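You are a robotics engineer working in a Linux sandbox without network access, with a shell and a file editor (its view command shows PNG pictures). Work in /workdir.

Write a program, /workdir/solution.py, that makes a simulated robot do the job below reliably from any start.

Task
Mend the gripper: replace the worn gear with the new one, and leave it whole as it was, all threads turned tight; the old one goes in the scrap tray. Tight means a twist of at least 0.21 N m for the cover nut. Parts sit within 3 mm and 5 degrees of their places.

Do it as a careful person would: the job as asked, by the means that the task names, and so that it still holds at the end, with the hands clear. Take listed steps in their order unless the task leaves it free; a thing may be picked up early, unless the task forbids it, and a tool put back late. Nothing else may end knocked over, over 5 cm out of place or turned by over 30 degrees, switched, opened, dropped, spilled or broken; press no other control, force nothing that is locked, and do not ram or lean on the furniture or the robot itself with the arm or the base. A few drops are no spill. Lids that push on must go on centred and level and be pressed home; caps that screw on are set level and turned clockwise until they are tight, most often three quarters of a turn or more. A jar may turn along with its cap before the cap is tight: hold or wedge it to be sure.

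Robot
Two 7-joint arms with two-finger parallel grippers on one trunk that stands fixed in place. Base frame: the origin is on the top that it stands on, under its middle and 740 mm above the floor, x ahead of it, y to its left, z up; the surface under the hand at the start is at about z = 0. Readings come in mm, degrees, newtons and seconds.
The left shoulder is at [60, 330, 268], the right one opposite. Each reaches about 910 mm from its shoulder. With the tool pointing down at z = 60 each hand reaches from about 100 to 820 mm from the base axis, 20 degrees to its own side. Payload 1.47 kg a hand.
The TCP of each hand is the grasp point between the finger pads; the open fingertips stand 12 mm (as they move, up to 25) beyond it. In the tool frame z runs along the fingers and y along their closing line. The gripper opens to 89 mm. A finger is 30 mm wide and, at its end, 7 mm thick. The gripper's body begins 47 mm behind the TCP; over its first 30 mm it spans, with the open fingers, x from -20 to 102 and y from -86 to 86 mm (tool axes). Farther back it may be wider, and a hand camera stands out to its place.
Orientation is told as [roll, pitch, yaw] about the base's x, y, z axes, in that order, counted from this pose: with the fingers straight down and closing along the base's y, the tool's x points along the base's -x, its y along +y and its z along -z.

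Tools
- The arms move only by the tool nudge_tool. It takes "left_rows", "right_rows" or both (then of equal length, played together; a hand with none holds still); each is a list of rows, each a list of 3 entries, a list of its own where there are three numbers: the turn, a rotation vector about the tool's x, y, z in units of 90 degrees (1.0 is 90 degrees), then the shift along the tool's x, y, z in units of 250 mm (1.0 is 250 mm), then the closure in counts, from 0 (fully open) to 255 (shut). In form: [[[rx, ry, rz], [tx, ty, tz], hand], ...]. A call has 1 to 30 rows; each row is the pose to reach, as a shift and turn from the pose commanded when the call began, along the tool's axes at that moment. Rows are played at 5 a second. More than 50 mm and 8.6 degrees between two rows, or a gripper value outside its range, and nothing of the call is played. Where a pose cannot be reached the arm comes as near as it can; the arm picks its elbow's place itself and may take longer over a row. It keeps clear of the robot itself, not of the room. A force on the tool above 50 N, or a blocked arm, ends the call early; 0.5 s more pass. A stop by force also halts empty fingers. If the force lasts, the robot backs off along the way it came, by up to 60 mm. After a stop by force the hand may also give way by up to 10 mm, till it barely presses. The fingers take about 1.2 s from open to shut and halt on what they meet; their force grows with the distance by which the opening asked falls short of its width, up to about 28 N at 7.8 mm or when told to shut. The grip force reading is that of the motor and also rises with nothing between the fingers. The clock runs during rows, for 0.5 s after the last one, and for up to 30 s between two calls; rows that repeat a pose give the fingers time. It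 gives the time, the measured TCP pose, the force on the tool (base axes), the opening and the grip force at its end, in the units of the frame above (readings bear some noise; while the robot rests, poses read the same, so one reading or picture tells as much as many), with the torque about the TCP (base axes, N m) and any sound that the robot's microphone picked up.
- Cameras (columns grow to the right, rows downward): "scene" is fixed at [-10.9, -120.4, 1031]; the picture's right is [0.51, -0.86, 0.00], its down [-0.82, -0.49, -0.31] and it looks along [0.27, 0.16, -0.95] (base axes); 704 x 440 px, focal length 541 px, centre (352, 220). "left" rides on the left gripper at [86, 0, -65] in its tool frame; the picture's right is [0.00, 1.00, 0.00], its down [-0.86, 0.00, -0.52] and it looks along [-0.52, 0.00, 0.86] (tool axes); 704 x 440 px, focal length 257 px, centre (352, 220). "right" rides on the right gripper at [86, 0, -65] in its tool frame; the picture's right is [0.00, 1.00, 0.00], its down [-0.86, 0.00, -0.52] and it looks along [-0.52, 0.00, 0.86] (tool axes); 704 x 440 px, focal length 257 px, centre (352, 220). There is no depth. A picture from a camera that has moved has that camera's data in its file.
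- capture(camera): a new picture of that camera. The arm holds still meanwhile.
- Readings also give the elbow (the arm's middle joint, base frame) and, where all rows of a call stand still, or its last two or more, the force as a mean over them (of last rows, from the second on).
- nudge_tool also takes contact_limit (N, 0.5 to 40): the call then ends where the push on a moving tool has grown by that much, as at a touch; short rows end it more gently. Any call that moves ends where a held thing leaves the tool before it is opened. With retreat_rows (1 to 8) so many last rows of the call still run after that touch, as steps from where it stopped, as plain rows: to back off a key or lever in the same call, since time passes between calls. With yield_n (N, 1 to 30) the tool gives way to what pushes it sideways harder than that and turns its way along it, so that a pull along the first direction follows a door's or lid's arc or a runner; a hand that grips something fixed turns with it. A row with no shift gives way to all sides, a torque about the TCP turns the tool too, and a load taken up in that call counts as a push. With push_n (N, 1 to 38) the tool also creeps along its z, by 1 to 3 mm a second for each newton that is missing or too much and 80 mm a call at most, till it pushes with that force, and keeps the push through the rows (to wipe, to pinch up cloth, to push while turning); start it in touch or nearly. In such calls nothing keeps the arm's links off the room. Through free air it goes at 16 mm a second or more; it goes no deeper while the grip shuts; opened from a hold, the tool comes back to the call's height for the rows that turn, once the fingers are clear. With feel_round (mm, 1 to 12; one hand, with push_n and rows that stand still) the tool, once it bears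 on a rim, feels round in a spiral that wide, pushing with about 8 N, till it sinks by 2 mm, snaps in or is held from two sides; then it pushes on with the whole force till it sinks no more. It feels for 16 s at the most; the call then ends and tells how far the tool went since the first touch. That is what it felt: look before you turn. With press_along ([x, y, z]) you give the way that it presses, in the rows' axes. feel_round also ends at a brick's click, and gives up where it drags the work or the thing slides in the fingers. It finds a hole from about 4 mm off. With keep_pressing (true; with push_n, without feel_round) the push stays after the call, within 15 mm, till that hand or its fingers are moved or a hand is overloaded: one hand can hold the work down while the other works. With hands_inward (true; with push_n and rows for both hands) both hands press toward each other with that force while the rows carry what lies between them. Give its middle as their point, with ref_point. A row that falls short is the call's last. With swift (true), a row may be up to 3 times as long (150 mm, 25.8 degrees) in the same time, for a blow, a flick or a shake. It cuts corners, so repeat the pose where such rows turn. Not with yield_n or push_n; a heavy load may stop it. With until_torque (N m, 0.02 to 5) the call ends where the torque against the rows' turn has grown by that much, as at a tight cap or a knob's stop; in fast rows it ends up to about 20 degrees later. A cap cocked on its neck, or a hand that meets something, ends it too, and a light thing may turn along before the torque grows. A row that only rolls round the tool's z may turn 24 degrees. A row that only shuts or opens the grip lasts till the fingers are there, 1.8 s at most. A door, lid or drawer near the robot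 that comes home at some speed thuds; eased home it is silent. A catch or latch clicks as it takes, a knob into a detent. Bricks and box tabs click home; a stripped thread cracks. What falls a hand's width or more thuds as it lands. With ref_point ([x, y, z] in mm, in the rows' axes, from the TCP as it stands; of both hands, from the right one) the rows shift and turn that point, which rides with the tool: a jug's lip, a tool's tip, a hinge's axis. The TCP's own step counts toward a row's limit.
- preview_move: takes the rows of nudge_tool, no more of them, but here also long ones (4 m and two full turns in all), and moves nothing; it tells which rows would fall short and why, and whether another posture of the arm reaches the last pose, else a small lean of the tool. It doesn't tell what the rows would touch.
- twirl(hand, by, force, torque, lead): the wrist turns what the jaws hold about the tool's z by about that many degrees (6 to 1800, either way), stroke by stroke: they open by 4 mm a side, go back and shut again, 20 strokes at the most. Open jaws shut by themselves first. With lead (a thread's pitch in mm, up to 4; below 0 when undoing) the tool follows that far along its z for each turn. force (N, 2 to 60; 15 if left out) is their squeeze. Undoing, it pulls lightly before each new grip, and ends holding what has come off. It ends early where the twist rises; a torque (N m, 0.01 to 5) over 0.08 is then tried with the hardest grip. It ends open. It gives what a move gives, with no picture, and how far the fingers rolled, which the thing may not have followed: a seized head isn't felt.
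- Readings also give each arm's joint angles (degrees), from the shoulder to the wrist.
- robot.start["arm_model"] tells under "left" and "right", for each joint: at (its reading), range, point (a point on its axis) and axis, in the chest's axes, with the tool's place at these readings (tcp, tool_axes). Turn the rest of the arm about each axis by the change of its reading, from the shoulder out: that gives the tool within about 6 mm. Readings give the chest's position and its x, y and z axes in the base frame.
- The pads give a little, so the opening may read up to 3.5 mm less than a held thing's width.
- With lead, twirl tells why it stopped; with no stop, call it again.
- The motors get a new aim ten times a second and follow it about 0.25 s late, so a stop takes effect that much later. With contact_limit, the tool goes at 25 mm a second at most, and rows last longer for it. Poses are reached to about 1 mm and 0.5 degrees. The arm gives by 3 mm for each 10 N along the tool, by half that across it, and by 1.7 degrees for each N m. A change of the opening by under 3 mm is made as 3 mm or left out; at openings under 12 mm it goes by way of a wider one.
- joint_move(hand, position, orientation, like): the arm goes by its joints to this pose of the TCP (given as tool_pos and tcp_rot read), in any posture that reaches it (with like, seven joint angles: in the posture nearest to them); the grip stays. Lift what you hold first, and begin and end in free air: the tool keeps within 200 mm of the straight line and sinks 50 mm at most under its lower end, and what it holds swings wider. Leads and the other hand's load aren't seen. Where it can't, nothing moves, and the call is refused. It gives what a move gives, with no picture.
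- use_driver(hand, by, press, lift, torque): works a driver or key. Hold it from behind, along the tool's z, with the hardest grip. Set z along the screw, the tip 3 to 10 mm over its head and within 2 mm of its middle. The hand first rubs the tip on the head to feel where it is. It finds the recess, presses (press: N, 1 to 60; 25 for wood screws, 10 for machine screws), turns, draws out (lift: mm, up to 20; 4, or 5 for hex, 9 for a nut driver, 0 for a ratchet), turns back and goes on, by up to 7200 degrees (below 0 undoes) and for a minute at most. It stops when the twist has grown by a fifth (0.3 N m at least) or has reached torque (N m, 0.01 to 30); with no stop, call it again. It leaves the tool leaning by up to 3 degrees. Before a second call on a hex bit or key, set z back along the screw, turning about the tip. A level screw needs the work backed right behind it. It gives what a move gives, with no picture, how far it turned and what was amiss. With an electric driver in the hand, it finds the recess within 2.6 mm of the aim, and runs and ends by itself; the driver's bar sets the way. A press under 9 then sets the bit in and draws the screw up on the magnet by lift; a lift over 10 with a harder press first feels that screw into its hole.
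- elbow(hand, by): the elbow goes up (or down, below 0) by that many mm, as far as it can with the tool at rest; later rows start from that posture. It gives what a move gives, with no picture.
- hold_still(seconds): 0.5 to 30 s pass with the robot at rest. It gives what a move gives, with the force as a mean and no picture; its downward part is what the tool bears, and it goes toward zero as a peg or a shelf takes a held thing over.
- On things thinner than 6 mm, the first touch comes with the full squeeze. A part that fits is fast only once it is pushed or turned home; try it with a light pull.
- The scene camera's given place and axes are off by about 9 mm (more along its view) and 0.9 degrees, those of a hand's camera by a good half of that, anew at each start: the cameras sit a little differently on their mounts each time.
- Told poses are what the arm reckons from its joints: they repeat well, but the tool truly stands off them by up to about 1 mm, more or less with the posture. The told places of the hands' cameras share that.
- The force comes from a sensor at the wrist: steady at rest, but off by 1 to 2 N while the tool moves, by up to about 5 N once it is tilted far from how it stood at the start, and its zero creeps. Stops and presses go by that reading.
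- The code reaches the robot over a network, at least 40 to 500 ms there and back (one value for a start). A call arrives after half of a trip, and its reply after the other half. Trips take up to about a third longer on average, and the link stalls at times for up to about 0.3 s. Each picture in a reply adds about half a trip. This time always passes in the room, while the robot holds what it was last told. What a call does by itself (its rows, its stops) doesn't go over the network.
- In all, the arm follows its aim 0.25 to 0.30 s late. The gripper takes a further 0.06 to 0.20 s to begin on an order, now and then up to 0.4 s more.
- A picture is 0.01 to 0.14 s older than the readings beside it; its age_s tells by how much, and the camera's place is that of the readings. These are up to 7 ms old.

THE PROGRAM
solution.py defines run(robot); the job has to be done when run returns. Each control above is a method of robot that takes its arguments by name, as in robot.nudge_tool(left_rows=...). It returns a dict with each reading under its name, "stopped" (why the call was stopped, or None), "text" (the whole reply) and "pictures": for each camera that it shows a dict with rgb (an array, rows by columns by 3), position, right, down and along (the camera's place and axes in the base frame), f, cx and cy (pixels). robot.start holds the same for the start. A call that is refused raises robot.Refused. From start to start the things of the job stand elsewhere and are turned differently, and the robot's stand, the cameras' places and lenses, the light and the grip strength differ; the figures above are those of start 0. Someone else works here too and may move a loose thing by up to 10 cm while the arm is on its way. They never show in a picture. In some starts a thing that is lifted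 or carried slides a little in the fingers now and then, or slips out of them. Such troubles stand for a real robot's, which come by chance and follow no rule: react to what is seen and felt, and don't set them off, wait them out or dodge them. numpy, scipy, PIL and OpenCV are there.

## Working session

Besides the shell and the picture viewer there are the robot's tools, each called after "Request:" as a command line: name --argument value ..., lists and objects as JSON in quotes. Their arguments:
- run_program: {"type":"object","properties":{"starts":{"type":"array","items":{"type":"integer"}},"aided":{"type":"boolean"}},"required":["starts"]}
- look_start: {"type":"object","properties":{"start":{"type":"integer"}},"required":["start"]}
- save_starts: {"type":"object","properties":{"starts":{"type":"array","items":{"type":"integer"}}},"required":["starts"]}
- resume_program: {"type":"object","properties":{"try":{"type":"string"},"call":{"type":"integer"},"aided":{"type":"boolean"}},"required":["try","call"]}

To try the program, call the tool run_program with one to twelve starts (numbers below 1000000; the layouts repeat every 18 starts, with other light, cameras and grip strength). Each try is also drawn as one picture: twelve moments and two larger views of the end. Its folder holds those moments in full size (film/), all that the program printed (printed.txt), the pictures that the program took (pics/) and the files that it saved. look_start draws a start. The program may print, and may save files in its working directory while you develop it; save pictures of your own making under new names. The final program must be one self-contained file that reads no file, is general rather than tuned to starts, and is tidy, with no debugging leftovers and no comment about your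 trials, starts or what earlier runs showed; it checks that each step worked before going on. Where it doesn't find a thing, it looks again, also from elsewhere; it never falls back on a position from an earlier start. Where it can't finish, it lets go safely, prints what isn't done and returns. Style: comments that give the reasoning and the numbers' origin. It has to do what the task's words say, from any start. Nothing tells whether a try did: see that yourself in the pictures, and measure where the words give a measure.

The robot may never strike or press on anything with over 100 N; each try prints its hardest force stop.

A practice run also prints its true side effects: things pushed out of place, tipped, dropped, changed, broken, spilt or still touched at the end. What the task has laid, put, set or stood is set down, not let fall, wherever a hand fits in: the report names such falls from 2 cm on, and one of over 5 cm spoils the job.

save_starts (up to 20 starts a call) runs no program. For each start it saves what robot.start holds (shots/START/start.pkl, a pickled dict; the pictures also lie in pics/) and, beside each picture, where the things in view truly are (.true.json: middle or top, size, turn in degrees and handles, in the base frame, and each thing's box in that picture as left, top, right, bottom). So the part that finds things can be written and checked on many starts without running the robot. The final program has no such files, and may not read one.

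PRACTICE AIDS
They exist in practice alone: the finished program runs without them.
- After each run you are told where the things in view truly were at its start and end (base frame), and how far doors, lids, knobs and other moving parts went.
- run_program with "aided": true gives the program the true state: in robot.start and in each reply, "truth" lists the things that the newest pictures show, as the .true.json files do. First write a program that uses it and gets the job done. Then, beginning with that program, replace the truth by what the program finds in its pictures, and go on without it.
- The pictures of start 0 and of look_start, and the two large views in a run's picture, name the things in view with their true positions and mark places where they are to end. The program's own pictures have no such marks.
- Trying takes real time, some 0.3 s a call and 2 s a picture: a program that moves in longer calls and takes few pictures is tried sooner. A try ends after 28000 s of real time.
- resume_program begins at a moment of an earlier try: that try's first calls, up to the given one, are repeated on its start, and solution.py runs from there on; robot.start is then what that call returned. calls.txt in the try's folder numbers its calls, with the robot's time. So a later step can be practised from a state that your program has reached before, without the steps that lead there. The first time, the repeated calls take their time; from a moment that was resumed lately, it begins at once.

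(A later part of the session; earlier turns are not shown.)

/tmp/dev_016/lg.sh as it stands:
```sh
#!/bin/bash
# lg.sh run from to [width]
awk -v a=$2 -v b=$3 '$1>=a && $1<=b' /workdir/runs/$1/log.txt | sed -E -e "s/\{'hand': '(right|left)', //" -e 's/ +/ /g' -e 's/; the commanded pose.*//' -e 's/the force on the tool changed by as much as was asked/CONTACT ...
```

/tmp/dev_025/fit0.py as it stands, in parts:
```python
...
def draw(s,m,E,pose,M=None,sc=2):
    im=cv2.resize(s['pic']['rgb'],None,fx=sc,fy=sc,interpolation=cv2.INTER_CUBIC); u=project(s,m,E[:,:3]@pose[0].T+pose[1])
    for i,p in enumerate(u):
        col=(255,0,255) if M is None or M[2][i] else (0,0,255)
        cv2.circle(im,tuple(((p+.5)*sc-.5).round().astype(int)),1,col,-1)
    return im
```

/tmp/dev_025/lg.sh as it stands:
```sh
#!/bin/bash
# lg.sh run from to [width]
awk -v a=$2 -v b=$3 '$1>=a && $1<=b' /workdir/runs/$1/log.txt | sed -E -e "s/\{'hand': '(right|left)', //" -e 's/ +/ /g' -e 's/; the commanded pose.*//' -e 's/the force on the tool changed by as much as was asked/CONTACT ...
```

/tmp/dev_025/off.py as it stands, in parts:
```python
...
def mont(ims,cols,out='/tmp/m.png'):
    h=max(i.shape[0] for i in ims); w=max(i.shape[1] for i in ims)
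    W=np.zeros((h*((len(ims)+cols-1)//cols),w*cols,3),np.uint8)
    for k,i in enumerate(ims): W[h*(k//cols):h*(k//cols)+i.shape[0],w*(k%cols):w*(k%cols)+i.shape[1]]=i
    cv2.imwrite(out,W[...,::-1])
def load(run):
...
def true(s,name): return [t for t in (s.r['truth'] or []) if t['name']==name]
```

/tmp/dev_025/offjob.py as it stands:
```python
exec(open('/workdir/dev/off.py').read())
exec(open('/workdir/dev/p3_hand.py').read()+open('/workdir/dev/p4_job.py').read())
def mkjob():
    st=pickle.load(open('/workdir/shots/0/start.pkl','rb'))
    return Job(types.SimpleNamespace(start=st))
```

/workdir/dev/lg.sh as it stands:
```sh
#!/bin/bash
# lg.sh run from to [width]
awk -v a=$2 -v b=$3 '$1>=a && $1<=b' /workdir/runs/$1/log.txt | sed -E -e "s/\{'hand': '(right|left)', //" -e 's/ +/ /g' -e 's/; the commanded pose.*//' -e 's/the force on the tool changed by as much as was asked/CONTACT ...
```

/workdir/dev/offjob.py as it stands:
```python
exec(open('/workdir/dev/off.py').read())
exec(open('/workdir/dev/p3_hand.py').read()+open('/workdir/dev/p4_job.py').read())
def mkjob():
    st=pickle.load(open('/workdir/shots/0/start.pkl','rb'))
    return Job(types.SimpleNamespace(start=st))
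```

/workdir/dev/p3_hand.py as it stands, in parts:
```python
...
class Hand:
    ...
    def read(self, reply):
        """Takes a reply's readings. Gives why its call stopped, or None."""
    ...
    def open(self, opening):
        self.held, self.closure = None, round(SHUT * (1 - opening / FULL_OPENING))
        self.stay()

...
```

Request:
run_program --starts '[49,54,58,60,61,62,63,64,65,66,67,68]' --aided true

```text
start 49: the program ran to its end; ended at 361 s after 84 calls; force stops 0; side effects: none; picture: runs/061_start49/film.png
truly, at the start (base frame, mm): short jaw middle [166.0, 152.0, 46.0], turned -90.0 degrees; long jaw middle [187.0, 187.0, 46.0], turned -90.0 degrees; gripper cover middle [225.0, 170.0, 60.0], turned -90.0 degrees; cover nut middle [225.0, 232.0, 63.0], turned -90.0 degrees; cover nut middle [225.0, 108.0, 63.0], turned -90.0 degrees; grip scrap top [185.0, -210.0, 4.0], turned -90.0 degrees; gripper leaflet middle [440.0, 273.0, 133.0], turned -81.0 degrees
truly, at the end (base frame, mm): short jaw middle [166.0, 152.0, 46.0], turned -90.0 degrees; long jaw middle [187.0, 187.0, 46.0], turned -90.0 degrees; new gear middle [195.0, -111.0, 11.0], turned 148.0 degrees; gripper cover middle [225.0, 170.0, 60.0], turned -90.0 degrees; cover nut middle [225.0, 232.0, 63.0], turned -90.0 degrees; cover nut middle [241.0, 81.0, 21.0], turned 71.0 degrees; grip scrap top [185.0, -210.0, 4.0], turned -90.0 degrees; gripper leaflet middle [440.0, 273.0, 133.0], turned -81.0 degrees
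inj 60 first nut carry; Stopped: the first nut is not to be found. Not done: take off the first nut, take off the second nut, take off the cover, scrap the worn gear, put in the new gear, check the jaws, put on the cover, screw on the first nut, screw on the second nut.
calls 84 t 360.9

start 54: the program ran to its end; ended at 1278 s after 309 calls; force stops 0; side effects: none; picture: runs/061_start54/film.png
truly, at the start (base frame, mm): short jaw middle [316.0, 103.0, 46.0], turned -90.0 degrees; long jaw middle [336.0, 137.0, 46.0], turned -90.0 degrees; new gear middle [202.0, 304.0, 11.0], turned -178.0 degrees; gripper cover middle [375.0, 120.0, 60.0], turned -90.0 degrees; cover nut middle [375.0, 182.0, 63.0], turned -90.0 degrees; cover nut middle [375.0, 58.0, 63.0], turned -90.0 degrees; grip scrap top [335.0, -260.0, 4.0], turned -90.0 degrees; scrap tray middle [335.0, -260.0, 15.0], turned -90.0 degrees; gripper leaflet middle [608.0, 202.0, 133.0], turned -84.0 degrees
truly, at the end (base frame, mm): short jaw middle [316.0, 103.0, 46.0], turned -90.0 degrees; long jaw middle [336.0, 137.0, 46.0], turned -90.0 degrees; new gear middle [375.0, 120.0, 50.0], turned -180.0 degrees; gripper cover middle [375.0, 120.0, 60.0], turned -90.0 degrees; cover nut middle [375.0, 182.0, 62.0], turned 8.0 degrees; cover nut middle [375.0, 58.0, 62.0], turned -31.0 degrees; gripper leaflet middle [608.0, 202.0, 133.0], turned -84.0 degrees
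inj 41 new gear carry; inj 184 cover carry; inj 210 cover carry; inj 270 second nut carry; calls 309 t 1277.5

start 58: the program ran to its end; ended at 1603 s after 410 calls; force stops 0; side effects: none; picture: runs/061_start58/film.png
truly, at the start (base frame, mm): short jaw middle [216.0, 102.0, 46.0], turned -90.0 degrees; long jaw middle [237.0, 137.0, 46.0], turned -90.0 degrees; new gear middle [322.0, 532.0, 11.0], turned -122.0 degrees; gripper cover middle [275.0, 120.0, 60.0], turned -90.0 degrees; cover nut middle [275.0, 182.0, 63.0], turned -90.0 degrees; cover nut middle [275.0, 58.0, 63.0], turned -90.0 degrees; grip scrap top [235.0, -260.0, 4.0], turned -90.0 degrees; gripper leaflet middle [527.0, 45.0, 133.0], turned -92.0 degrees
truly, at the end (base frame, mm): short jaw middle [216.0, 102.0, 46.0], turned -90.0 degrees; long jaw middle [237.0, 138.0, 46.0], turned -90.0 degrees; gripper cover middle [275.0, 120.0, 60.0], turned -90.0 degrees; cover nut middle [275.0, 182.0, 62.0], turned -179.0 degrees; cover nut middle [275.0, 58.0, 62.0], turned -126.0 degrees; worn gear middle [231.0, -263.0, 15.0], turned -128.0 degrees; grip scrap top [235.0, -260.0, 4.0], turned -90.0 degrees; gripper leaflet middle [527.0, 45.0, 133.0], turned -92.0 degrees
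inj 62 first nut carry; inj 170 worn gear carry; inj 261 second nut carry; inj 284 second nut carry; inj 300 second nut carry; inj 316 second nut carry; calls 410 t 1603.3

start 60: the program ran to its end; ended at 1192 s after 224 calls; force stops 0; side effects: none; picture: runs/061_start60/film.png
truly, at the start (base frame, mm): short jaw middle [216.0, 102.0, 46.0], turned -90.0 degrees; long jaw middle [237.0, 137.0, 46.0], turned -90.0 degrees; new gear middle [265.0, 478.0, 11.0], turned -93.0 degrees; gripper cover middle [275.0, 120.0, 60.0], turned -90.0 degrees; cover nut middle [275.0, 182.0, 63.0], turned -90.0 degrees; cover nut middle [275.0, 58.0, 63.0], turned -90.0 degrees; grip scrap top [235.0, -260.0, 4.0], turned -90.0 degrees; gripper leaflet middle [513.0, 62.0, 133.0], turned -81.0 degrees; scrap tray middle [235.0, -260.0, 15.0], turned -90.0 degrees
truly, at the end (base frame, mm): short jaw middle [216.0, 102.0, 46.0], turned -90.0 degrees; long jaw middle [237.0, 137.0, 46.0], turned -90.0 degrees; new gear middle [275.0, 119.0, 50.0], turned -29.0 degrees; gripper cover middle [275.0, 120.0, 60.0], turned -90.0 degrees; cover nut middle [275.0, 182.0, 62.0], turned -50.0 degrees; cover nut middle [275.0, 58.0, 62.0], turned -49.0 degrees; worn gear middle [225.0, -247.0, 17.0], turned -57.0 degrees; grip scrap top [235.0, -260.0, 4.0], turned -90.0 degrees; gripper leaflet middle [513.0, 62.0, 133.0], turned -81.0 degrees
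inj 95 cover carry; inj 112 worn gear carry; calls 224 t 1192.2

start 61: the program ran to its end; ended at 1169 s after 215 calls; force stops 0; side effects: none; picture: runs/061_start61/film.png
truly, at the start (base frame, mm): short jaw middle [216.0, 102.0, 46.0], turned -90.0 degrees; long jaw middle [237.0, 137.0, 46.0], turned -90.0 degrees; new gear middle [244.0, 457.0, 11.0], turned -163.0 degrees; gripper cover middle [275.0, 120.0, 60.0], turned -90.0 degrees; cover nut middle [275.0, 182.0, 63.0], turned -90.0 degrees; cover nut middle [275.0, 58.0, 63.0], turned -90.0 degrees; grip scrap top [235.0, -260.0, 4.0], turned -90.0 degrees; gripper leaflet middle [512.0, -12.0, 133.0], turned -101.0 degrees
truly, at the end (base frame, mm): short jaw middle [216.0, 102.0, 46.0], turned -90.0 degrees; long jaw middle [237.0, 137.0, 46.0], turned -90.0 degrees; new gear middle [275.0, 120.0, 50.0], turned 179.0 degrees; gripper cover middle [275.0, 120.0, 60.0], turned -90.0 degrees; cover nut middle [275.0, 182.0, 62.0], turned 6.0 degrees; cover nut middle [275.0, 58.0, 62.0], turned -47.0 degrees; worn gear middle [238.0, -259.0, 15.0], turned -131.0 degrees; grip scrap top [235.0, -260.0, 4.0], turned -90.0 degrees; gripper leaflet middle [512.0, -12.0, 133.0], turned -101.0 degrees
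inj 86 cover carry; calls 215 t 1169.1

start 62: the program ran to its end; ended at 1076 s after 224 calls; force stops 0; side effects: none; picture: runs/061_start62/film.png
truly, at the start (base frame, mm): short jaw middle [216.0, 103.0, 46.0], turned -90.0 degrees; long jaw middle [236.0, 137.0, 46.0], turned -90.0 degrees; new gear middle [272.0, 245.0, 11.0], turned -80.0 degrees; gripper cover middle [275.0, 120.0, 60.0], turned -90.0 degrees; cover nut middle [275.0, 182.0, 63.0], turned -90.0 degrees; cover nut middle [275.0, 58.0, 63.0], turned -90.0 degrees; grip scrap top [235.0, -260.0, 4.0], turned -90.0 degrees; gripper leaflet middle [510.0, 209.0, 133.0], turned -76.0 degrees
truly, at the end (base frame, mm): short jaw middle [216.0, 103.0, 46.0], turned -90.0 degrees; long jaw middle [236.0, 137.0, 46.0], turned -90.0 degrees; new gear middle [275.0, 120.0, 50.0], turned 29.0 degrees; gripper cover middle [275.0, 120.0, 60.0], turned -90.0 degrees; cover nut middle [275.0, 182.0, 62.0], turned 20.0 degrees; cover nut middle [275.0, 58.0, 62.0], turned -159.0 degrees; worn gear middle [229.0, -258.0, 15.0], turned -129.0 degrees; grip scrap top [236.0, -260.0, 4.0], turned -90.0 degrees; gripper leaflet middle [510.0, 209.0, 133.0], turned -76.0 degrees
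inj 61 cover lift_out; inj 187 second nut carry; calls 224 t 1075.5

start 63: the program ran to its end; ended at 1482 s after 340 calls; force stops 0; side effects: none; picture: runs/061_start63/film.png
truly, at the start (base frame, mm): short jaw middle [316.0, 103.0, 46.0], turned -90.0 degrees; long jaw middle [336.0, 137.0, 46.0], turned -90.0 degrees; new gear middle [256.0, 338.0, 11.0], turned 20.0 degrees; gripper cover middle [375.0, 120.0, 60.0], turned -90.0 degrees; cover nut middle [375.0, 182.0, 63.0], turned -90.0 degrees; cover nut middle [375.0, 58.0, 63.0], turned -90.0 degrees; grip scrap top [335.0, -260.0, 4.0], turned -90.0 degrees; gripper leaflet middle [603.0, 234.0, 133.0], turned -74.0 degrees; scrap tray middle [335.0, -260.0, 15.0], turned -90.0 degrees
truly, at the end (base frame, mm): short jaw middle [316.0, 102.0, 46.0], turned -90.0 degrees; long jaw middle [337.0, 137.0, 46.0], turned -90.0 degrees; new gear middle [375.0, 120.0, 50.0], turned -27.0 degrees; gripper cover middle [375.0, 120.0, 60.0], turned -90.0 degrees; cover nut middle [375.0, 182.0, 62.0], turned -99.0 degrees; cover nut middle [375.0, 58.0, 62.0], turned -27.0 degrees; worn gear middle [335.0, -260.0, 15.0], turned -130.0 degrees; grip scrap top [335.0, -260.0, 4.0], turned -90.0 degrees; gripper leaflet middle [603.0, 234.0, 133.0], turned -74.0 degrees
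inj 42 new gear carry; inj 107 second nut lift_out; inj 126 second nut carry; inj 142 second nut carry; The second nut has slipped out of the fingers.
calls 340 t 1482.0

start 64: the program ran to its end; ended at 1215 s after 366 calls; force stops 0; side effects: none; picture: runs/061_start64/film.png
truly, at the start (base frame, mm): short jaw middle [216.0, 102.0, 46.0], turned -90.0 degrees; long jaw middle [237.0, 137.0, 46.0], turned -90.0 degrees; new gear middle [365.0, 341.0, 11.0], turned 43.0 degrees; gripper cover middle [275.0, 120.0, 60.0], turned -90.0 degrees; cover nut middle [275.0, 182.0, 63.0], turned -90.0 degrees; cover nut middle [275.0, 58.0, 63.0], turned -90.0 degrees; grip scrap top [235.0, -260.0, 4.0], turned -90.0 degrees; gripper leaflet middle [548.0, 56.0, 133.0], turned -85.0 degrees
truly, at the end (base frame, mm): short jaw middle [216.0, 102.0, 46.0], turned -90.0 degrees; long jaw middle [237.0, 138.0, 46.0], turned -90.0 degrees; new gear middle [270.0, 150.0, 51.0], turned -101.0 degrees; gripper cover middle [196.0, -70.0, 11.0], turned -90.0 degrees; cover nut middle [268.0, 241.0, 8.0], turned -44.0 degrees; cover nut middle [277.0, -20.0, 8.0], turned -27.0 degrees; worn gear middle [237.0, -259.0, 15.0], turned 58.0 degrees; grip scrap top [236.0, -259.0, 4.0], turned -90.0 degrees; gripper leaflet middle [548.0, 56.0, 133.0], turned -85.0 degrees
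inj 85 cover lift_out; inj 110 worn gear carry; inj 124 worn gear carry; The worn gear has slipped out of the fingers.
inj 194 new gear carry; inj 208 new gear carry; Stopped: the fallen new gear cannot be set upright. Not done: put in the new gear, check the jaws, put on the cover, screw on the first nut, screw on the second nut.
calls 366 t 1214.9

start 65: the program ran to its end; ended at 1194 s after 238 calls; force stops 0; side effects: none; picture: runs/061_start65/film.png
truly, at the start (base frame, mm): short jaw middle [316.0, 103.0, 46.0], turned -90.0 degrees; long jaw middle [336.0, 137.0, 46.0], turned -90.0 degrees; new gear middle [201.0, 129.0, 11.0], turned 149.0 degrees; gripper cover middle [375.0, 120.0, 60.0], turned -90.0 degrees; cover nut middle [375.0, 182.0, 63.0], turned -90.0 degrees; cover nut middle [375.0, 58.0, 63.0], turned -90.0 degrees; grip scrap top [335.0, -260.0, 4.0], turned -90.0 degrees; gripper leaflet middle [612.0, 53.0, 133.0], turned -94.0 degrees; scrap tray middle [335.0, -260.0, 15.0], turned -90.0 degrees
truly, at the end (base frame, mm): short jaw middle [316.0, 102.0, 46.0], turned -90.0 degrees; long jaw middle [337.0, 138.0, 46.0], turned -90.0 degrees; gripper cover middle [374.0, 119.0, 60.0], turned -90.0 degrees; cover nut middle [375.0, 182.0, 62.0], turned 15.0 degrees; cover nut middle [375.0, 58.0, 62.0], turned -166.0 degrees; worn gear middle [335.0, -260.0, 15.0], turned -130.0 degrees; grip scrap top [335.0, -260.0, 4.0], turned -90.0 degrees; gripper leaflet middle [612.0, 53.0, 133.0], turned -94.0 degrees
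The second nut has slipped out of the fingers.
calls 238 t 1193.6

start 66: the program ran to its end; ended at 1226 s after 267 calls; force stops 0; side effects: none; picture: runs/061_start66/film.png
truly, at the start (base frame, mm): short jaw middle [316.0, 102.0, 46.0], turned -90.0 degrees; long jaw middle [337.0, 137.0, 46.0], turned -90.0 degrees; new gear middle [397.0, 278.0, 11.0], turned 144.0 degrees; gripper cover middle [375.0, 120.0, 60.0], turned -90.0 degrees; cover nut middle [375.0, 182.0, 63.0], turned -90.0 degrees; cover nut middle [375.0, 58.0, 63.0], turned -90.0 degrees; grip scrap top [335.0, -260.0, 4.0], turned -90.0 degrees; gripper leaflet middle [590.0, 6.0, 133.0], turned -110.0 degrees; scrap tray middle [335.0, -260.0, 15.0], turned -90.0 degrees
truly, at the end (base frame, mm): short jaw middle [316.0, 102.0, 46.0], turned -90.0 degrees; long jaw middle [337.0, 137.0, 46.0], turned -90.0 degrees; new gear middle [375.0, 120.0, 50.0], turned 150.0 degrees; gripper cover middle [375.0, 120.0, 60.0], turned -90.0 degrees; cover nut middle [375.0, 182.0, 62.0], turned 8.0 degrees; cover nut middle [375.0, 58.0, 62.0], turned -163.0 degrees; gripper leaflet middle [590.0, 6.0, 133.0], turned -110.0 degrees
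inj 58 first nut carry; inj 211 second nut carry; inj 227 second nut carry; calls 267 t 1226.2

start 67: the program ran to its end; ended at 1060 s after 219 calls; force stops 0; side effects: none; picture: runs/061_start67/film.png
truly, at the start (base frame, mm): short jaw middle [166.0, 153.0, 46.0], turned -90.0 degrees; long jaw middle [186.0, 187.0, 46.0], turned -90.0 degrees; new gear middle [218.0, 417.0, 11.0], turned 174.0 degrees; gripper cover middle [225.0, 170.0, 60.0], turned -90.0 degrees; cover nut middle [225.0, 232.0, 63.0], turned -90.0 degrees; cover nut middle [225.0, 108.0, 63.0], turned -90.0 degrees; grip scrap top [185.0, -210.0, 4.0], turned -90.0 degrees; gripper leaflet middle [440.0, 273.0, 133.0], turned -81.0 degrees
truly, at the end (base frame, mm): short jaw middle [166.0, 153.0, 46.0], turned -90.0 degrees; long jaw middle [186.0, 187.0, 46.0], turned -90.0 degrees; new gear middle [242.0, 134.0, 50.0], turned -134.0 degrees; gripper cover middle [294.0, -34.0, 11.0], turned 180.0 degrees; cover nut middle [186.0, -2.0, 8.0], turned -16.0 degrees; cover nut middle [228.0, 46.0, 8.0], turned 37.0 degrees; worn gear middle [189.0, -211.0, 15.0], turned -120.0 degrees; grip scrap top [185.0, -210.0, 4.0], turned -90.0 degrees; gripper leaflet middle [442.0, 273.0, 133.0], turned -81.0 degrees; scrap tray middle [185.0, -210.0, 15.0], turned -90.0 degrees
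The new gear has slipped out of the fingers.
inj 83 first nut carry; inj 108 second nut lift_out; inj 136 cover lift_out; inj 186 new gear carry; Stopped: the right arm's way is not free (the arm fell short). Not done: put in the new gear, check the jaws, put on the cover, screw on the first nut, screw on the second nut.
calls 219 t 1060.0

start 68: the program ran to its end; ended at 1481 s after 347 calls; force stops 0; side effects: none; picture: runs/061_start68/film.png
truly, at the start (base frame, mm): short jaw middle [316.0, 102.0, 46.0], turned -90.0 degrees; long jaw middle [337.0, 137.0, 46.0], turned -90.0 degrees; new gear middle [268.0, 311.0, 11.0], turned -1.0 degrees; gripper cover middle [375.0, 120.0, 60.0], turned -90.0 degrees; cover nut middle [375.0, 182.0, 63.0], turned -90.0 degrees; cover nut middle [375.0, 58.0, 63.0], turned -90.0 degrees; grip scrap top [335.0, -260.0, 4.0], turned -90.0 degrees; scrap tray middle [335.0, -260.0, 15.0], turned -90.0 degrees; gripper leaflet middle [609.0, 114.0, 133.0], turned -87.0 degrees
truly, at the end (base frame, mm): short jaw middle [316.0, 102.0, 46.0], turned -90.0 degrees; long jaw middle [337.0, 137.0, 46.0], turned -90.0 degrees; new gear middle [375.0, 120.0, 50.0], turned -30.0 degrees; gripper cover middle [375.0, 120.0, 60.0], turned -90.0 degrees; cover nut middle [375.0, 182.0, 62.0], turned -95.0 degrees; cover nut middle [375.0, 58.0, 62.0], turned -15.0 degrees; worn gear middle [335.0, -259.0, 15.0], turned -54.0 degrees; grip scrap top [335.0, -260.0, 4.0], turned -90.0 degrees; gripper leaflet middle [609.0, 114.0, 133.0], turned -87.0 degrees
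inj 41 new gear carry; inj 61 new gear carry; inj 108 cover lift_out; inj 122 cover lift_out; inj 147 worn gear carry; The worn gear has slipped out of the fingers.
inj 230 cover carry; The first nut has slipped out of the fingers.
inj 281 first nut carry; calls 347 t 1481.2
```

```bash
cd /workdir; cp /tmp/good_060.py solution.py; dev/lg.sh 061_start49 58 84 200 | grep -vE "> approach|free_spot|lower|\. nudge|reach_for \(|lay_down|let_go" | grep -vE " fit " | head -40; echo ------; dev/lg.sh 061_start67 184 219 260 | grep -vE " fit |> approach|free_spot|lower|TRUE|reach_for \(|> spot|lay_down|let_go" | head -70
```

```text
 58 302.7 . twirl r 0r 'by': -560.0, 'force': 40, 'lead': -1.0} p [225.4, 107.8, 94.6] [-0.1, -0.2, 79.4] w 26.8 g 27.8 F [-0.1, -0.5, -0.8] Tz -0.01 e 530 q [10, 22, 62, 126, -28, 46, -170] fingers r
 58 302.7 > put_aside (right) 
 58 302.7 > lift_out (right) 
 59 304.8 > carry (right,[278. -12. 0. 0. 0. -0.],340.55,0.00) 
 60 307.4 INJECT first nut carry 2 16
 60 307.4 ! carry Dropped('the first nut is lost')
 60 307.4 > retrieve (right) 
 61 308.5 > salvage (right,first nut) 
 62 310.4 > hunt (right,first nut) 
 66 320.8 TRUE new gear [195, -111, 11] z0 y148 t0; gripper cover [225, 170, 60] z50 y-90 t0; cover nut [225, 232, 63] z55 y-90 t0; cover nut [241, 81, 21] z4 y71 t89; scrap tray [185, -210, 15] z0 y-
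 68 324.4 TRUE new gear [195, -111, 11] z0 y148 t0; gripper cover [225, 170, 60] z50 y-90 t0; cover nut [225, 232, 63] z55 y-90 t0; cover nut [241, 81, 21] z4 y71 t89; scrap tray [185, -210, 15] z0 y-
 70 327.9 TRUE new gear [195, -111, 11] z0 y148 t0; gripper cover [225, 170, 60] z50 y-90 t0; cover nut [225, 232, 63] z55 y-90 t0; cover nut [241, 81, 21] z4 y71 t89; scrap tray [185, -210, 15] z0 y-
 70 327.9 fit_top None
 70 327.9 fit_body [183.53 300.36 5.25 14.02 38.53 0. ]
 70 327.9 < hunt [183.53 300.36 5.25 14.02 38.53 0. ]
 71 331.8 > hunt (right,first nut) 
 73 336.8 TRUE new gear [195, -111, 11] z0 y148 t0; gripper cover [225, 170, 60] z50 y-90 t0; cover nut [225, 232, 63] z55 y-90 t0; cover nut [241, 81, 21] z4 y71 t89
 75 340.3 TRUE new gear [195, -111, 11] z0 y148 t0; gripper cover [225, 170, 60] z50 y-90 t0; cover nut [225, 232, 63] z55 y-90 t0; cover nut [241, 81, 21] z4 y71 t89
 77 343.9 TRUE new gear [195, -111, 11] z0 y148 t0; gripper cover [225, 170, 60] z50 y-90 t0; cover nut [225, 232, 63] z55 y-90 t0; cover nut [241, 81, 21] z4 y71 t89
 77 343.9 fit_top None
 77 343.9 fit_body None
 77 343.9 > spot (shot73,first nut) 
 77 343.9 > spot (shot75,first nut) 
 77 343.9 > spot (shot77,first nut) 
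 80 353.7 TRUE new gear [195, -111, 11] z0 y148 t0; gripper cover [225, 170, 60] z50 y-90 t0; cover nut [225, 232, 63] z55 y-90 t0; cover nut [241, 81, 21] z4 y71 t89
 82 357.2 TRUE new gear [195, -111, 11] z0 y148 t0; gripper cover [225, 170, 60] z50 y-90 t0; cover nut [225, 232, 63] z55 y-90 t0; cover nut [241, 81, 21] z4 y71 t89
 84 360.9 TRUE new gear [195, -111, 11] z0 y148 t0; gripper cover [225, 170, 60] z50 y-90 t0; cover nut [225, 232, 63] z55 y-90 t0; cover nut [241, 81, 21] z4 y71 t89
 84 360.9 fit_top None
 84 360.9 fit_body None
 84 360.9 > spot (shot80,first nut) 
 84 360.9 > spot (shot82,first nut) 
 84 360.9 > spot (shot84,first nut) 
 84 360.9 ! hunt GiveUp('the first nut is not to be found')
 84 360.9 ! salvage GiveUp('the first nut is not to be found')
 84 360.9 ! retrieve GiveUp('the first nut is not to be found')
 84 360.9 ! put_aside GiveUp('the first nut is not to be found')
 84 360.9 ! unscrew GiveUp('the first nut is not to be found')
 84 360.9 > stand_down () 
------
 184 969.0 . nudge r 2r p [306.0, -115.9, 36.5] [-0.1, 0.2, -139.0] w 17.6 g 27.6 F [0.0, -0.6, -1.2] Tz 0.02 e 563 q [-89, 4, 128, 158, -8, 24, 6] 
 184 969.0 < grip True
 184 969.0 > insert (39.00,-0.10) {'wary': True}
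 184 969.0 > carry (right,[224.66 169.83 38.98 0. 0. -0.03],238.03) 
 185 970.7 . nudge r 4r p [306.4, -115.3, 74.7] [-0.1, 0.2, -139.0] w 17.6 g 28.4 F [0.4, -0.2, -1.3] Tz 0.02 e 561 q [-96, 14, 134, 157, -18, 34, 13] 
 186 976.7 . nudge r 26r p [225.0, 170.4, 120.1] [0.0, -0.3, -122.0] w 31.6 g 0.0 F [0.3, -0.4, -1.7] Tz 0.02 e 524 q [-76, -22, 145, 112, 16, 51, 3] 
 186 976.7 INJECT new gear carry 23 25
 186 976.7 ! carry Dropped('the new gear is lost')
 186 976.7 ! insert Dropped('the new gear is lost')
 186 976.7 > retrieve (right) 
 187 977.8 . nudge r 2r p [225.0, 170.5, 120.1] [0.0, -0.3, -122.0] w 31.6 g 0.0 F [0.3, -0.6, -1.6] Tz 0.02 e 524 q [-76, -22, 145, 112, 16, 51, 3] 
 187 977.8 > salvage (right,new gear) 
 188 979.8 . nudge r 2r p [225.1, 170.5, 120.1] [0.0, -0.3, -122.0] w 88.8 g 0.1 F [0.3, -0.4, -1.7] Tz 0.02 e 524 q [-76, -22, 145, 112, 16, 51, 3] 
 188 979.8 > hunt (right,new gear) 
 189 981.4 . nudge r 3r p [225.1, 170.5, 170.2] [0.0, -0.2, -122.0] w 88.8 g 0.0 F [0.6, -0.4, -0.8] Tz 0.02 e 535 q [-76, -17, 144, 109, 12, 58, 5] 
 190 984.2 . nudge r 10r p [223.9, 170.0, 169.6] [-0.1, 0.2, -178.4] w 88.8 g 0.2 F [0.0, -0.1, -0.9] Tz 0.03 e 534 q [-69, -18, 137, 109, 14, 58, 60] 
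 192 987.8 . nudge r 12r p [223.5, 170.2, 170.1] [0.0, 0.2, -108.2] w 88.8 g 0.0 F [0.2, -0.1, -1.1] Tz 0.03 e 537 q [-76, -16, 145, 109, 11, 57, -8] 
 194 991.5 . nudge r 12r p [224.4, 170.0, 169.9] [0.1, 0.2, -38.3] w 88.8 g 0.0 F [0.3, -0.4, -1.2] Tz 0.03 e 537 q [-79, -16, 148, 109, 10, 57, -77] 
 195 991.5 fit_top None
 195 991.5 fit_body [ 330.74 -427.82 19.49 120.15 -21.19 0. ]
 195 991.5 < hunt [ 330.74 -427.82 19.49 120.15 -21.19 0. ]
 196 999.1 . nudge r 2r p [224.4, 170.0, 169.8] [0.1, 0.1, -38.4] w 88.8 g 0.0 F [0.2, -0.4, -0.9] Tz 0.03 e 537 q [-79, -16, 148, 109, 10, 57, -77] 
 196 999.1 > hunt (right,new gear) 
 197 1005.1 . nudge r 25r p [282.5, -230.7, 169.8] [-0.2, 0.2, 156.9] w 88.8 g 0.0 F [0.4, -0.3, -1.5] Tz 0.02 e 491 q [-127, 50, 153, 163, -23, 66, 67] 
 198 1007.7 . nudge r 9r p [302.8, -364.4, 170.7] [-0.1, -0.2, 102.1] w 88.8 g 0.1 F [0.1, -0.6, -1.2] Tz 0.03 e 472 q [-149, 55, 143, 162, -31, 70, 97] 
 200 1011.3 . nudge r 12r p [303.1, -363.6, 170.1] [-0.1, 0.1, 171.9] w 88.8 g 0.2 F [0.3, -0.4, -1.5] Tz 0.02 e 423 q [-134, 65, 133, 160, -43, 79, 39] 
 202 1014.9 . nudge r 12r p [302.5, -364.1, 170.3] [0.0, 0.1, -118.0] w 88.8 g 0.0 F [0.2, -1.2, -1.3] Tz 0.03 e 357 q [-122, 79, 127, 158, -52, 92, -21] 
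 203 1016.7 . elbow r 0r 'by': 200} p [302.8, -364.0, 170.3] [0.0, 0.0, -118.0] w 88.8 g 0.0 F [0.1, -0.4, -1.2] Tz 0.02 e 506 q [-170, 46, 163, 163, -14, 63, -58] right hand out of reach, approached as far as the arm can: row 1
 204 1016.7 fit_top None
 204 1016.7 fit_body None
 205 1025.4 . nudge r 5r p [302.1, -363.3, 289.5] [0.0, 0.0, -118.0] w 88.8 g 0.0 F [0.3, -0.4, -1.5] Tz 0.02 e 473 q [-147, 55, 154, 144, -21, 88, -44] 
 206 1030.4 . nudge r 21r p [302.1, -363.8, 290.4] [0.0, 0.0, 102.2] w 88.8 g 0.2 F [0.4, -0.6, -1.1] Tz 0.02 e 471 q [-146, 56, 153, 144, -22, 89, 97] 
 208 1033.9 . nudge r 11r p [302.0, -363.8, 290.3] [-0.1, 0.1, 172.0] w 88.8 g 0.1 F [0.3, -0.4, -0.6] Tz 0.02 e 420 q [-124, 67, 144, 142, -33, 99, 42] 
 210 1037.5 . nudge r 12r p [301.6, -364.1, 289.9] [0.1, 0.1, -118.2] w 88.8 g 0.1 F [-0.1, 0.0, -1.1] Tz 0.03 e 355 q [-105, 81, 141, 140, -42, 112, -13] 
 211 1039.4 . elbow r 0r 'by': 200} p [301.6, -363.7, 289.6] [0.1, -0.1, -117.7] w 88.8 g 0.0 F [0.8, -0.8, -1.3] Tz 0.02 e 494 q [-164, 50, 164, 145, -12, 84, -56] right hand out of reach, approached as far as the arm can: row 1
 212 1039.4 fit_top None
 212 1039.4 fit_body [-61.45 145.98 19.49 114.64 41.73 0. ]
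 212 1039.4 < hunt [-61.45 145.98 19.49 114.64 41.73 0. ]
 213 1047.7 . nudge r 2r p [301.6, -363.7, 290.0] [0.1, 0.0, -117.7] w 88.8 g 0.1 F [0.3, -1.0, -1.5] Tz 0.02 e 494 q [-164, 50, 164, 145, -12, 84, -55] 
 213 1047.7 > hunt (right,new gear) 
 214 1052.7 . nudge r 20r p [164.3, 145.6, 169.8] [0.1, -0.1, -172.4] w 88.8 g 0.1 F [0.3, -0.2, -1.4] Tz 0.02 e 552 q [-72, -8, 148, 119, 5, 55, 66] 
 216 1056.4 . nudge r 12r p [162.0, 146.1, 169.7] [0.0, -0.1, -102.0] w 88.8 g 0.1 F [0.2, -0.7, -1.1] Tz 0.02 e 552 q [-71, -8, 148, 118, 5, 55, -4] 
 218 1059.0 . nudge r 11r p [161.9, 145.9, 170.5] [0.0, -0.1, -62.6] w 88.8 g 0.1 F [0.2, -0.5, -1.2] Tz 0.03 e 552 q [-71, -8, 148, 118, 5, 55, -43] right hand out of reach, approached as far as the arm can: row 7 (row 7: the arm would meet the other arm; sho
 219 1060.0 . nudge r 3r {'contact_limit': 15} p [161.9, 145.9, 170.5] [0.0, -0.1, -62.6] w 88.8 g 0.0 F [0.4, -0.4, -0.7] Tz 0.03 e 552 q [-71, -8, 148, 118, 5, 55, -43] right hand out of reach, approached as far as the arm can: row 1 (row 1: the arm would me
 219 1060.0 ! approach GiveUp("the right arm's way is not free (the arm fell short)")
 219 1060.0 ! hunt GiveUp("the right arm's way is not free (the arm fell short)")
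 219 1060.0 ! salvage GiveUp("the right arm's way is not free (the arm fell short)")
 219 1060.0 ! retrieve GiveUp("the right arm's way is not free (the arm fell short)")
 219 1060.0 ! set_in GiveUp("the right arm's way is not free (the arm fell short)")
 219 1060.0 ! install GiveUp("the right arm's way is not free (the arm fell short)")
 219 1060.0 > stand_down () 
```

```bash
cd /workdir; dev/lg.sh 061_start64 190 366 240 | grep -vE " fit |> approach|free_spot|lower|\. nudge|> hunt|reach_for \(|> spot|lay_down|let_go" | awk '!(/TRUE/ && c++%3)' | head -90
```

```text
 191 807.8 < reach_for True
 192 809.6 < grip True
 192 809.6 > insert (39.00,-0.62) {'wary': True}
 192 809.6 > carry (right,[274.91 119.96 38.91 0. 0. -0.47],241.44) 
 194 814.6 INJECT new gear carry 10 11
 194 814.6 ! carry Dropped('the new gear is lost')
 194 814.6 ! insert Dropped('the new gear is lost')
 194 814.6 > retrieve (right) 
 195 815.7 > salvage (right,new gear) 
 199 822.1 TRUE new gear [264, 150, 49] z34 y-113 t171; gripper cover [196, -70, 11] z0 y-90 t0; cover nut [268, 241, 8] z0 y-44 t0; cover nut [277, -20, 8] z0 y-27 t0; scrap tray [236, -259, 15] z0 y-90 t0
 203 829.2 fit_top [264.02 151.77 61.37 169.22 -25.99 0. ]
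 203 829.2 < hunt [264.02 151.77 61.37 169.22 -25.99 0. ]
 203 829.2 > tip_up (right,new gear) 
 203 829.2 > grip (right,new gear,247.03,20.00) 
 206 843.0 < reach_for True
 207 844.8 < grip True
 207 844.8 > swing_spot (right) 
 207 844.8 < swing_spot ([ 294. -100. 0. 0. 0. 0.],314.48)
 207 844.8 > carry (right,[ 294. -100. 0. 0. 0. 0.],314.48) 
 208 847.0 INJECT new gear carry 2 5
 208 847.0 ! carry Dropped('the new gear is lost')
 215 857.8 TRUE new gear [270, 150, 51] z33 y-101 t160; gripper cover [196, -70, 11] z0 y-90 t0; cover nut [268, 241, 8] z0 y-44 t0; cover nut [277, -20, 8] z0 y-27 t0; scrap tray [236, -259, 15] z0 y-90 t0
 219 864.9 fit_top [ 273.79 151.03 62.89 28.11 -158.57 0. ]
 219 864.9 < hunt [ 273.79 151.03 62.89 28.11 -158.57 0. ]
 219 864.9 > tip_up (right,new gear) 
 219 864.9 > grip (right,new gear,10.05,0) 
 222 877.4 < reach_for False
 224 880.0 < grip False
 229 890.5 TRUE new gear [270, 150, 51] z33 y-101 t160; gripper cover [196, -70, 11] z0 y-90 t0; cover nut [268, 241, 8] z0 y-44 t0; cover nut [277, -20, 8] z0 y-27 t0; scrap tray [236, -259, 15] z0 y-90 t0
 233 897.6 fit_top [ 273.9 150.88 62.38 31.58 -157.29 0. ]
 233 897.6 < hunt [ 273.9 150.88 62.38 31.58 -157.29 0. ]
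 233 897.6 > tip_up (right,new gear) 
 233 897.6 > grip (right,new gear,11.35,0) 
 236 909.9 < reach_for False
 238 912.5 < grip False
 243 923.1 TRUE new gear [270, 150, 51] z33 y-101 t160; gripper cover [196, -70, 11] z0 y-90 t0; cover nut [268, 241, 8] z0 y-44 t0; cover nut [277, -20, 8] z0 y-27 t0; scrap tray [236, -259, 15] z0 y-90 t0
 247 930.2 fit_top [ 274.05 151.14 62.62 32.53 -157.45 0. ]
 247 930.2 < hunt [ 274.05 151.14 62.62 32.53 -157.45 0. ]
 247 930.2 > tip_up (right,new gear) 
 247 930.2 > grip (right,new gear,11.67,0) 
 250 942.6 < reach_for False
 252 945.2 < grip False
 257 955.8 TRUE new gear [270, 150, 51] z33 y-101 t160; gripper cover [196, -70, 11] z0 y-90 t0; cover nut [268, 241, 8] z0 y-44 t0; cover nut [277, -20, 8] z0 y-27 t0; scrap tray [236, -259, 15] z0 y-90 t0
 261 962.8 fit_top [ 273.97 151.21 62.96 30.59 -158.53 0. ]
 261 962.8 < hunt [ 273.97 151.21 62.96 30.59 -158.53 0. ]
 261 962.8 > tip_up (right,new gear) 
 261 962.8 > grip (right,new gear,10.92,0) 
 264 975.2 < reach_for False
 266 977.9 < grip False
 271 988.4 TRUE new gear [270, 150, 51] z33 y-101 t160; gripper cover [196, -70, 11] z0 y-90 t0; cover nut [268, 241, 8] z0 y-44 t0; cover nut [277, -20, 8] z0 y-27 t0; scrap tray [236, -259, 15] z0 y-90 t0
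 275 995.4 fit_top [ 273.66 150.98 62.75 29.79 -158.19 0. ]
 275 995.4 < hunt [ 273.66 150.98 62.75 29.79 -158.19 0. ]
 275 995.4 > tip_up (right,new gear) 
 275 995.4 > grip (right,new gear,10.67,0) 
 278 1007.7 < reach_for False
 280 1010.4 < grip False
 285 1021.0 TRUE new gear [270, 150, 51] z33 y-101 t160; gripper cover [196, -70, 11] z0 y-90 t0; cover nut [268, 241, 8] z0 y-44 t0; cover nut [277, -20, 8] z0 y-27 t0; scrap tray [236, -259, 15] z0 y-90 t0
 289 1028.1 fit_top [ 273.97 150.92 62.77 29.64 -158.15 0. ]
 289 1028.1 < hunt [ 273.97 150.92 62.77 29.64 -158.15 0. ]
 289 1028.1 > tip_up (right,new gear) 
 289 1028.1 > grip (right,new gear,10.62,0) 
 292 1041.1 < reach_for False
 294 1043.8 < grip False
 299 1054.3 TRUE new gear [270, 150, 51] z33 y-101 t160; gripper cover [196, -70, 11] z0 y-90 t0; cover nut [268, 241, 8] z0 y-44 t0; cover nut [277, -20, 8] z0 y-27 t0; scrap tray [236, -259, 15] z0 y-90 t0
 303 1061.5 fit_top [ 273.98 151.02 62.55 30.5 -158.11 0. ]
 303 1061.5 < hunt [ 273.98 151.02 62.55 30.5 -158.11 0. ]
 303 1061.5 > tip_up (right,new gear) 
 303 1061.5 > grip (right,new gear,10.92,0) 
 306 1074.9 < reach_for False
 308 1077.6 < grip False
 313 1088.5 TRUE new gear [270, 150, 51] z33 y-101 t160; gripper cover [196, -70, 11] z0 y-90 t0; cover nut [268, 241, 8] z0 y-44 t0; cover nut [277, -20, 8] z0 y-27 t0; scrap tray [236, -259, 15] z0 y-90 t0
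 317 1095.6 fit_top [ 273.78 151.01 62.76 26.89 -158.81 0. ]
 317 1095.6 < hunt [ 273.78 151.01 62.76 26.89 -158.81 0. ]
 317 1095.6 > tip_up (right,new gear) 
 317 1095.6 > grip (right,new gear,9.61,0) 
 320 1109.0 < reach_for False
 322 1111.7 < grip False
 327 1122.2 TRUE new gear [270, 150, 51] z33 y-101 t160; gripper cover [196, -70, 11] z0 y-90 t0; cover nut [268, 241, 8] z0 y-44 t0; cover nut [277, -20, 8] z0 y-27 t0; scrap tray [236, -259, 15] z0 y-90 t0
 331 1129.3 fit_top [ 273.85 150.94 62.61 28.49 -158.53 0. ]
 331 1129.3 < hunt [ 273.85 150.94 62.61 28.49 -158.53 0. ]
 331 1129.3 > tip_up (right,new gear) 
 331 1129.3 > grip (right,new gear,10.19,0) 
 334 1142.1 < reach_for False
 336 1144.8 < grip False
 341 1155.3 TRUE new gear [270, 150, 51] z33 y-101 t160; gripper cover [196, -70, 11] z0 y-90 t0; cover nut [268, 241, 8] z0 y-44 t0; cover nut [277, -20, 8] z0 y-27 t0; scrap tray [236, -259, 15] z0 y-90 t0
 345 1162.3 fit_top [ 273.94 150.94 62.64 29.51 -158.2 0. ]
 345 1162.3 < hunt [ 273.94 150.94 62.64 29.51 -158.2 0. ]
 345 1162.3 > tip_up (right,new gear) 
 345 1162.3 > grip (right,new gear,10.57,0) 
 348 1175.2 < reach_for False
```

```bash
cd /workdir/runs; for d in 0[3-6]*_start*; do n=$(grep -o "has slipped" $d/printed.txt 2>/dev/null | wc -l); i=$(grep -o "inj " $d/printed.txt | wc -l); s=$(grep -o "Stopped: [^.]*" $d/printed.txt); echo "${d%%_*} $n $i $s"; done | awk '{r=$1; N[r]++; S[r]+=$2; I[r]+=$3; if($2>0)W[r]++; if(NF>3){F[r]++}} END{for(r in N) print r,"starts",N[r],"slips",S[r],"in",W[r]+0,"inj",I[r],"stopped",F[r]+0}' | sort; echo; for d in 0[3-6]*_start*; do if grep -q "has slipped" $d/printed.txt && grep -q Stopped $d/printed.txt && ! grep -q "inj " $d/printed.txt; then echo "$d $(cat $d/printed.txt | tr '\n' ' ' | cut -c1-170)"; fi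; done; grep -n "leaflet" 061_start67/log.txt | head -3
```

```text
030 starts 1 slips 0 in 0 inj 0 stopped 0
031 starts 1 slips 0 in 0 inj 0 stopped 0
032 starts 1 slips 0 in 0 inj 0 stopped 0
033 starts 12 slips 0 in 0 inj 0 stopped 3
034 starts 1 slips 0 in 0 inj 0 stopped 0
035 starts 4 slips 0 in 0 inj 0 stopped 0
036 starts 12 slips 0 in 0 inj 0 stopped 1
037 starts 12 slips 0 in 0 inj 0 stopped 0
039 starts 1 slips 0 in 0 inj 0 stopped 0
040 starts 12 slips 0 in 0 inj 0 stopped 0
041 starts 12 slips 2 in 2 inj 0 stopped 1
042 starts 1 slips 0 in 0 inj 0 stopped 1
043 starts 1 slips 0 in 0 inj 0 stopped 0
044 starts 1 slips 0 in 0 inj 0 stopped 0
045 starts 1 slips 0 in 0 inj 0 stopped 0
046 starts 1 slips 0 in 0 inj 0 stopped 0
047 starts 1 slips 0 in 0 inj 0 stopped 0
048 starts 1 slips 0 in 0 inj 0 stopped 0
049 starts 12 slips 5 in 2 inj 0 stopped 2
050 starts 2 slips 0 in 0 inj 0 stopped 0
052 starts 1 slips 0 in 0 inj 0 stopped 0
053 starts 1 slips 0 in 0 inj 0 stopped 0
054 starts 1 slips 0 in 0 inj 0 stopped 0
055 starts 1 slips 0 in 0 inj 0 stopped 0
056 starts 12 slips 4 in 4 inj 51 stopped 2
057 starts 12 slips 3 in 3 inj 51 stopped 4
058 starts 12 slips 5 in 4 inj 64 stopped 2
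059 starts 12 slips 9 in 4 inj 49 stopped 4
060 starts 12 slips 8 in 6 inj 0 stopped 0
061 starts 12 slips 6 in 5 inj 39 stopped 3

049_start126 The second nut has slipped out of the fingers. Stopped: the fallen second nut cannot be set upright. Not done: take off the second nut, take off the cover, scrap the worn
049_start132 The cover has slipped out of the fingers. The cover has slipped out of the fingers. The cover has slipped out of the fingers. The worn gear has slipped out of the fingers
```

```bash
cd /workdir/dev; cat > /tmp/v1.py <<'EOF'
exec(open('/workdir/dev/offjob.py').read())
ims=[]
for run,ns,c in (('061_start49',(66,68,70),(241,81,21)),('061_start67',(191,193,195),(242,134,50)),('061_start64',(215,217,219),(270,150,51))):
    S=load(run); shots=[s for s in S if s.r['n'] in ns]
    print(run,[(t['name'],t['centre'],t['tilt'],t['yaw']) for t in shots[0].r['truth'] if 'gear' in t['name'] or 'nut' in t['name']])
    for s in shots: ims.append(draw(s,[],3,(c,200)))
    if run=='061_start67':
        print([(s.r['n'],[t['centre'] for t in true(s,'gripper leaflet')]) for s in S])
mont(ims,3,'/tmp/v1.png')
EOF
python3 /tmp/v1.py
```

```text
061_start49 [('new gear', [195.0, -111.0, 11.0], 0, 148.0), ('cover nut', [225.0, 232.0, 63.0], 0, -90.0), ('cover nut', [241.0, 81.0, 21.0], 89, 71.0)]
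061_start67 [('new gear', [242.0, 134.0, 50.0], 132, -134.0), ('cover nut', [186.0, -2.0, 8.0], 0, -16.0), ('cover nut', [228.0, 46.0, 8.0], 0, 37.0), ('worn gear', [189.0, -211.0, 15.0], 0, -120.0)]
[(6, [[440.0, 273.0, 133.0]]), (7, [[440.0, 273.0, 133.0]]), (10, [[440.0, 273.0, 133.0]]), (12, [[440.0, 273.0, 133.0]]), (14, [[440.0, 273.0, 133.0]]), (17, [[440.0, 273.0, 133.0]]), (19, [[440.0, 273.0, 133.0]]), (21, [[440.0, 273.0, 133.0]]), (24, [[440.0, 273.0, 133.0]]), (29, [[440.0, 273.0, 133.0]]), (31, [[440.0, 273.0, 133.0]]), (33, [[440.0, 273.0, 133.0]]), (35, [[440.0, 273.0, 133.0]]), (46, [[440.0, 273.0, 133.0]]), (48, [[440.0, 273.0, 133.0]]), (50, [[440.0, 273.0, 133.0]]), (66, [[442.0, 273.0, 133.0]]), (68, [[442.0, 273.0, 133.0]]), (70, [[442.0, 273.0, 133.0]]), (89, [[442.0, 273.0, 133.0]]), (91, [[442.0, 273.0, 133.0]]), (93, [[442.0, 273.0, 133.0]]), (113, [[442.0, 273.0, 133.0]]), (115, [[442.0, 273.0, 133.0]]), (117, [[442.0, 273.0, 133.0]]), (141, [[442.0, 273.0, 133.0]]), (143, [[442.0, 273.0, 133.0]]), (145, [[442.0, 273.0, 133.0]]), (163, [[442.0, 273.0, 133.0]]), (171, [[442.0, 273.0, 133.0]]), (172, [[442.0, 273.0, 133.0]]), (177, [[442.0, 273.0, 133.0]]), (180, [[442.0, 273.0, 133.0]]), (191, [[442.0, 273.0, 133.0]]), (193, [[442.0, 273.0, 133.0]]), (195, [[442.0, 273.0, 133.0]]), (199, [[442.0, 273.0, 133.0]]), (201, [[442.0, 273.0, 133.0]]), (204, [[442.0, 273.0, 133.0]]), (207, [[442.0, 273.0, 133.0]]), (209, [[442.0, 273.0, 133.0]]), (212, [[442.0, 273.0, 133.0]]), (215, [[442.0, 273.0, 133.0]]), (217, [[442.0, 273.0, 133.0]])]
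061_start64 [('new gear', [270.0, 150.0, 51.0], 160, -101.0), ('cover nut', [268.0, 241.0, 8.0], 0, -44.0), ('cover nut', [277.0, -20.0, 8.0], 0, -27.0)]
```

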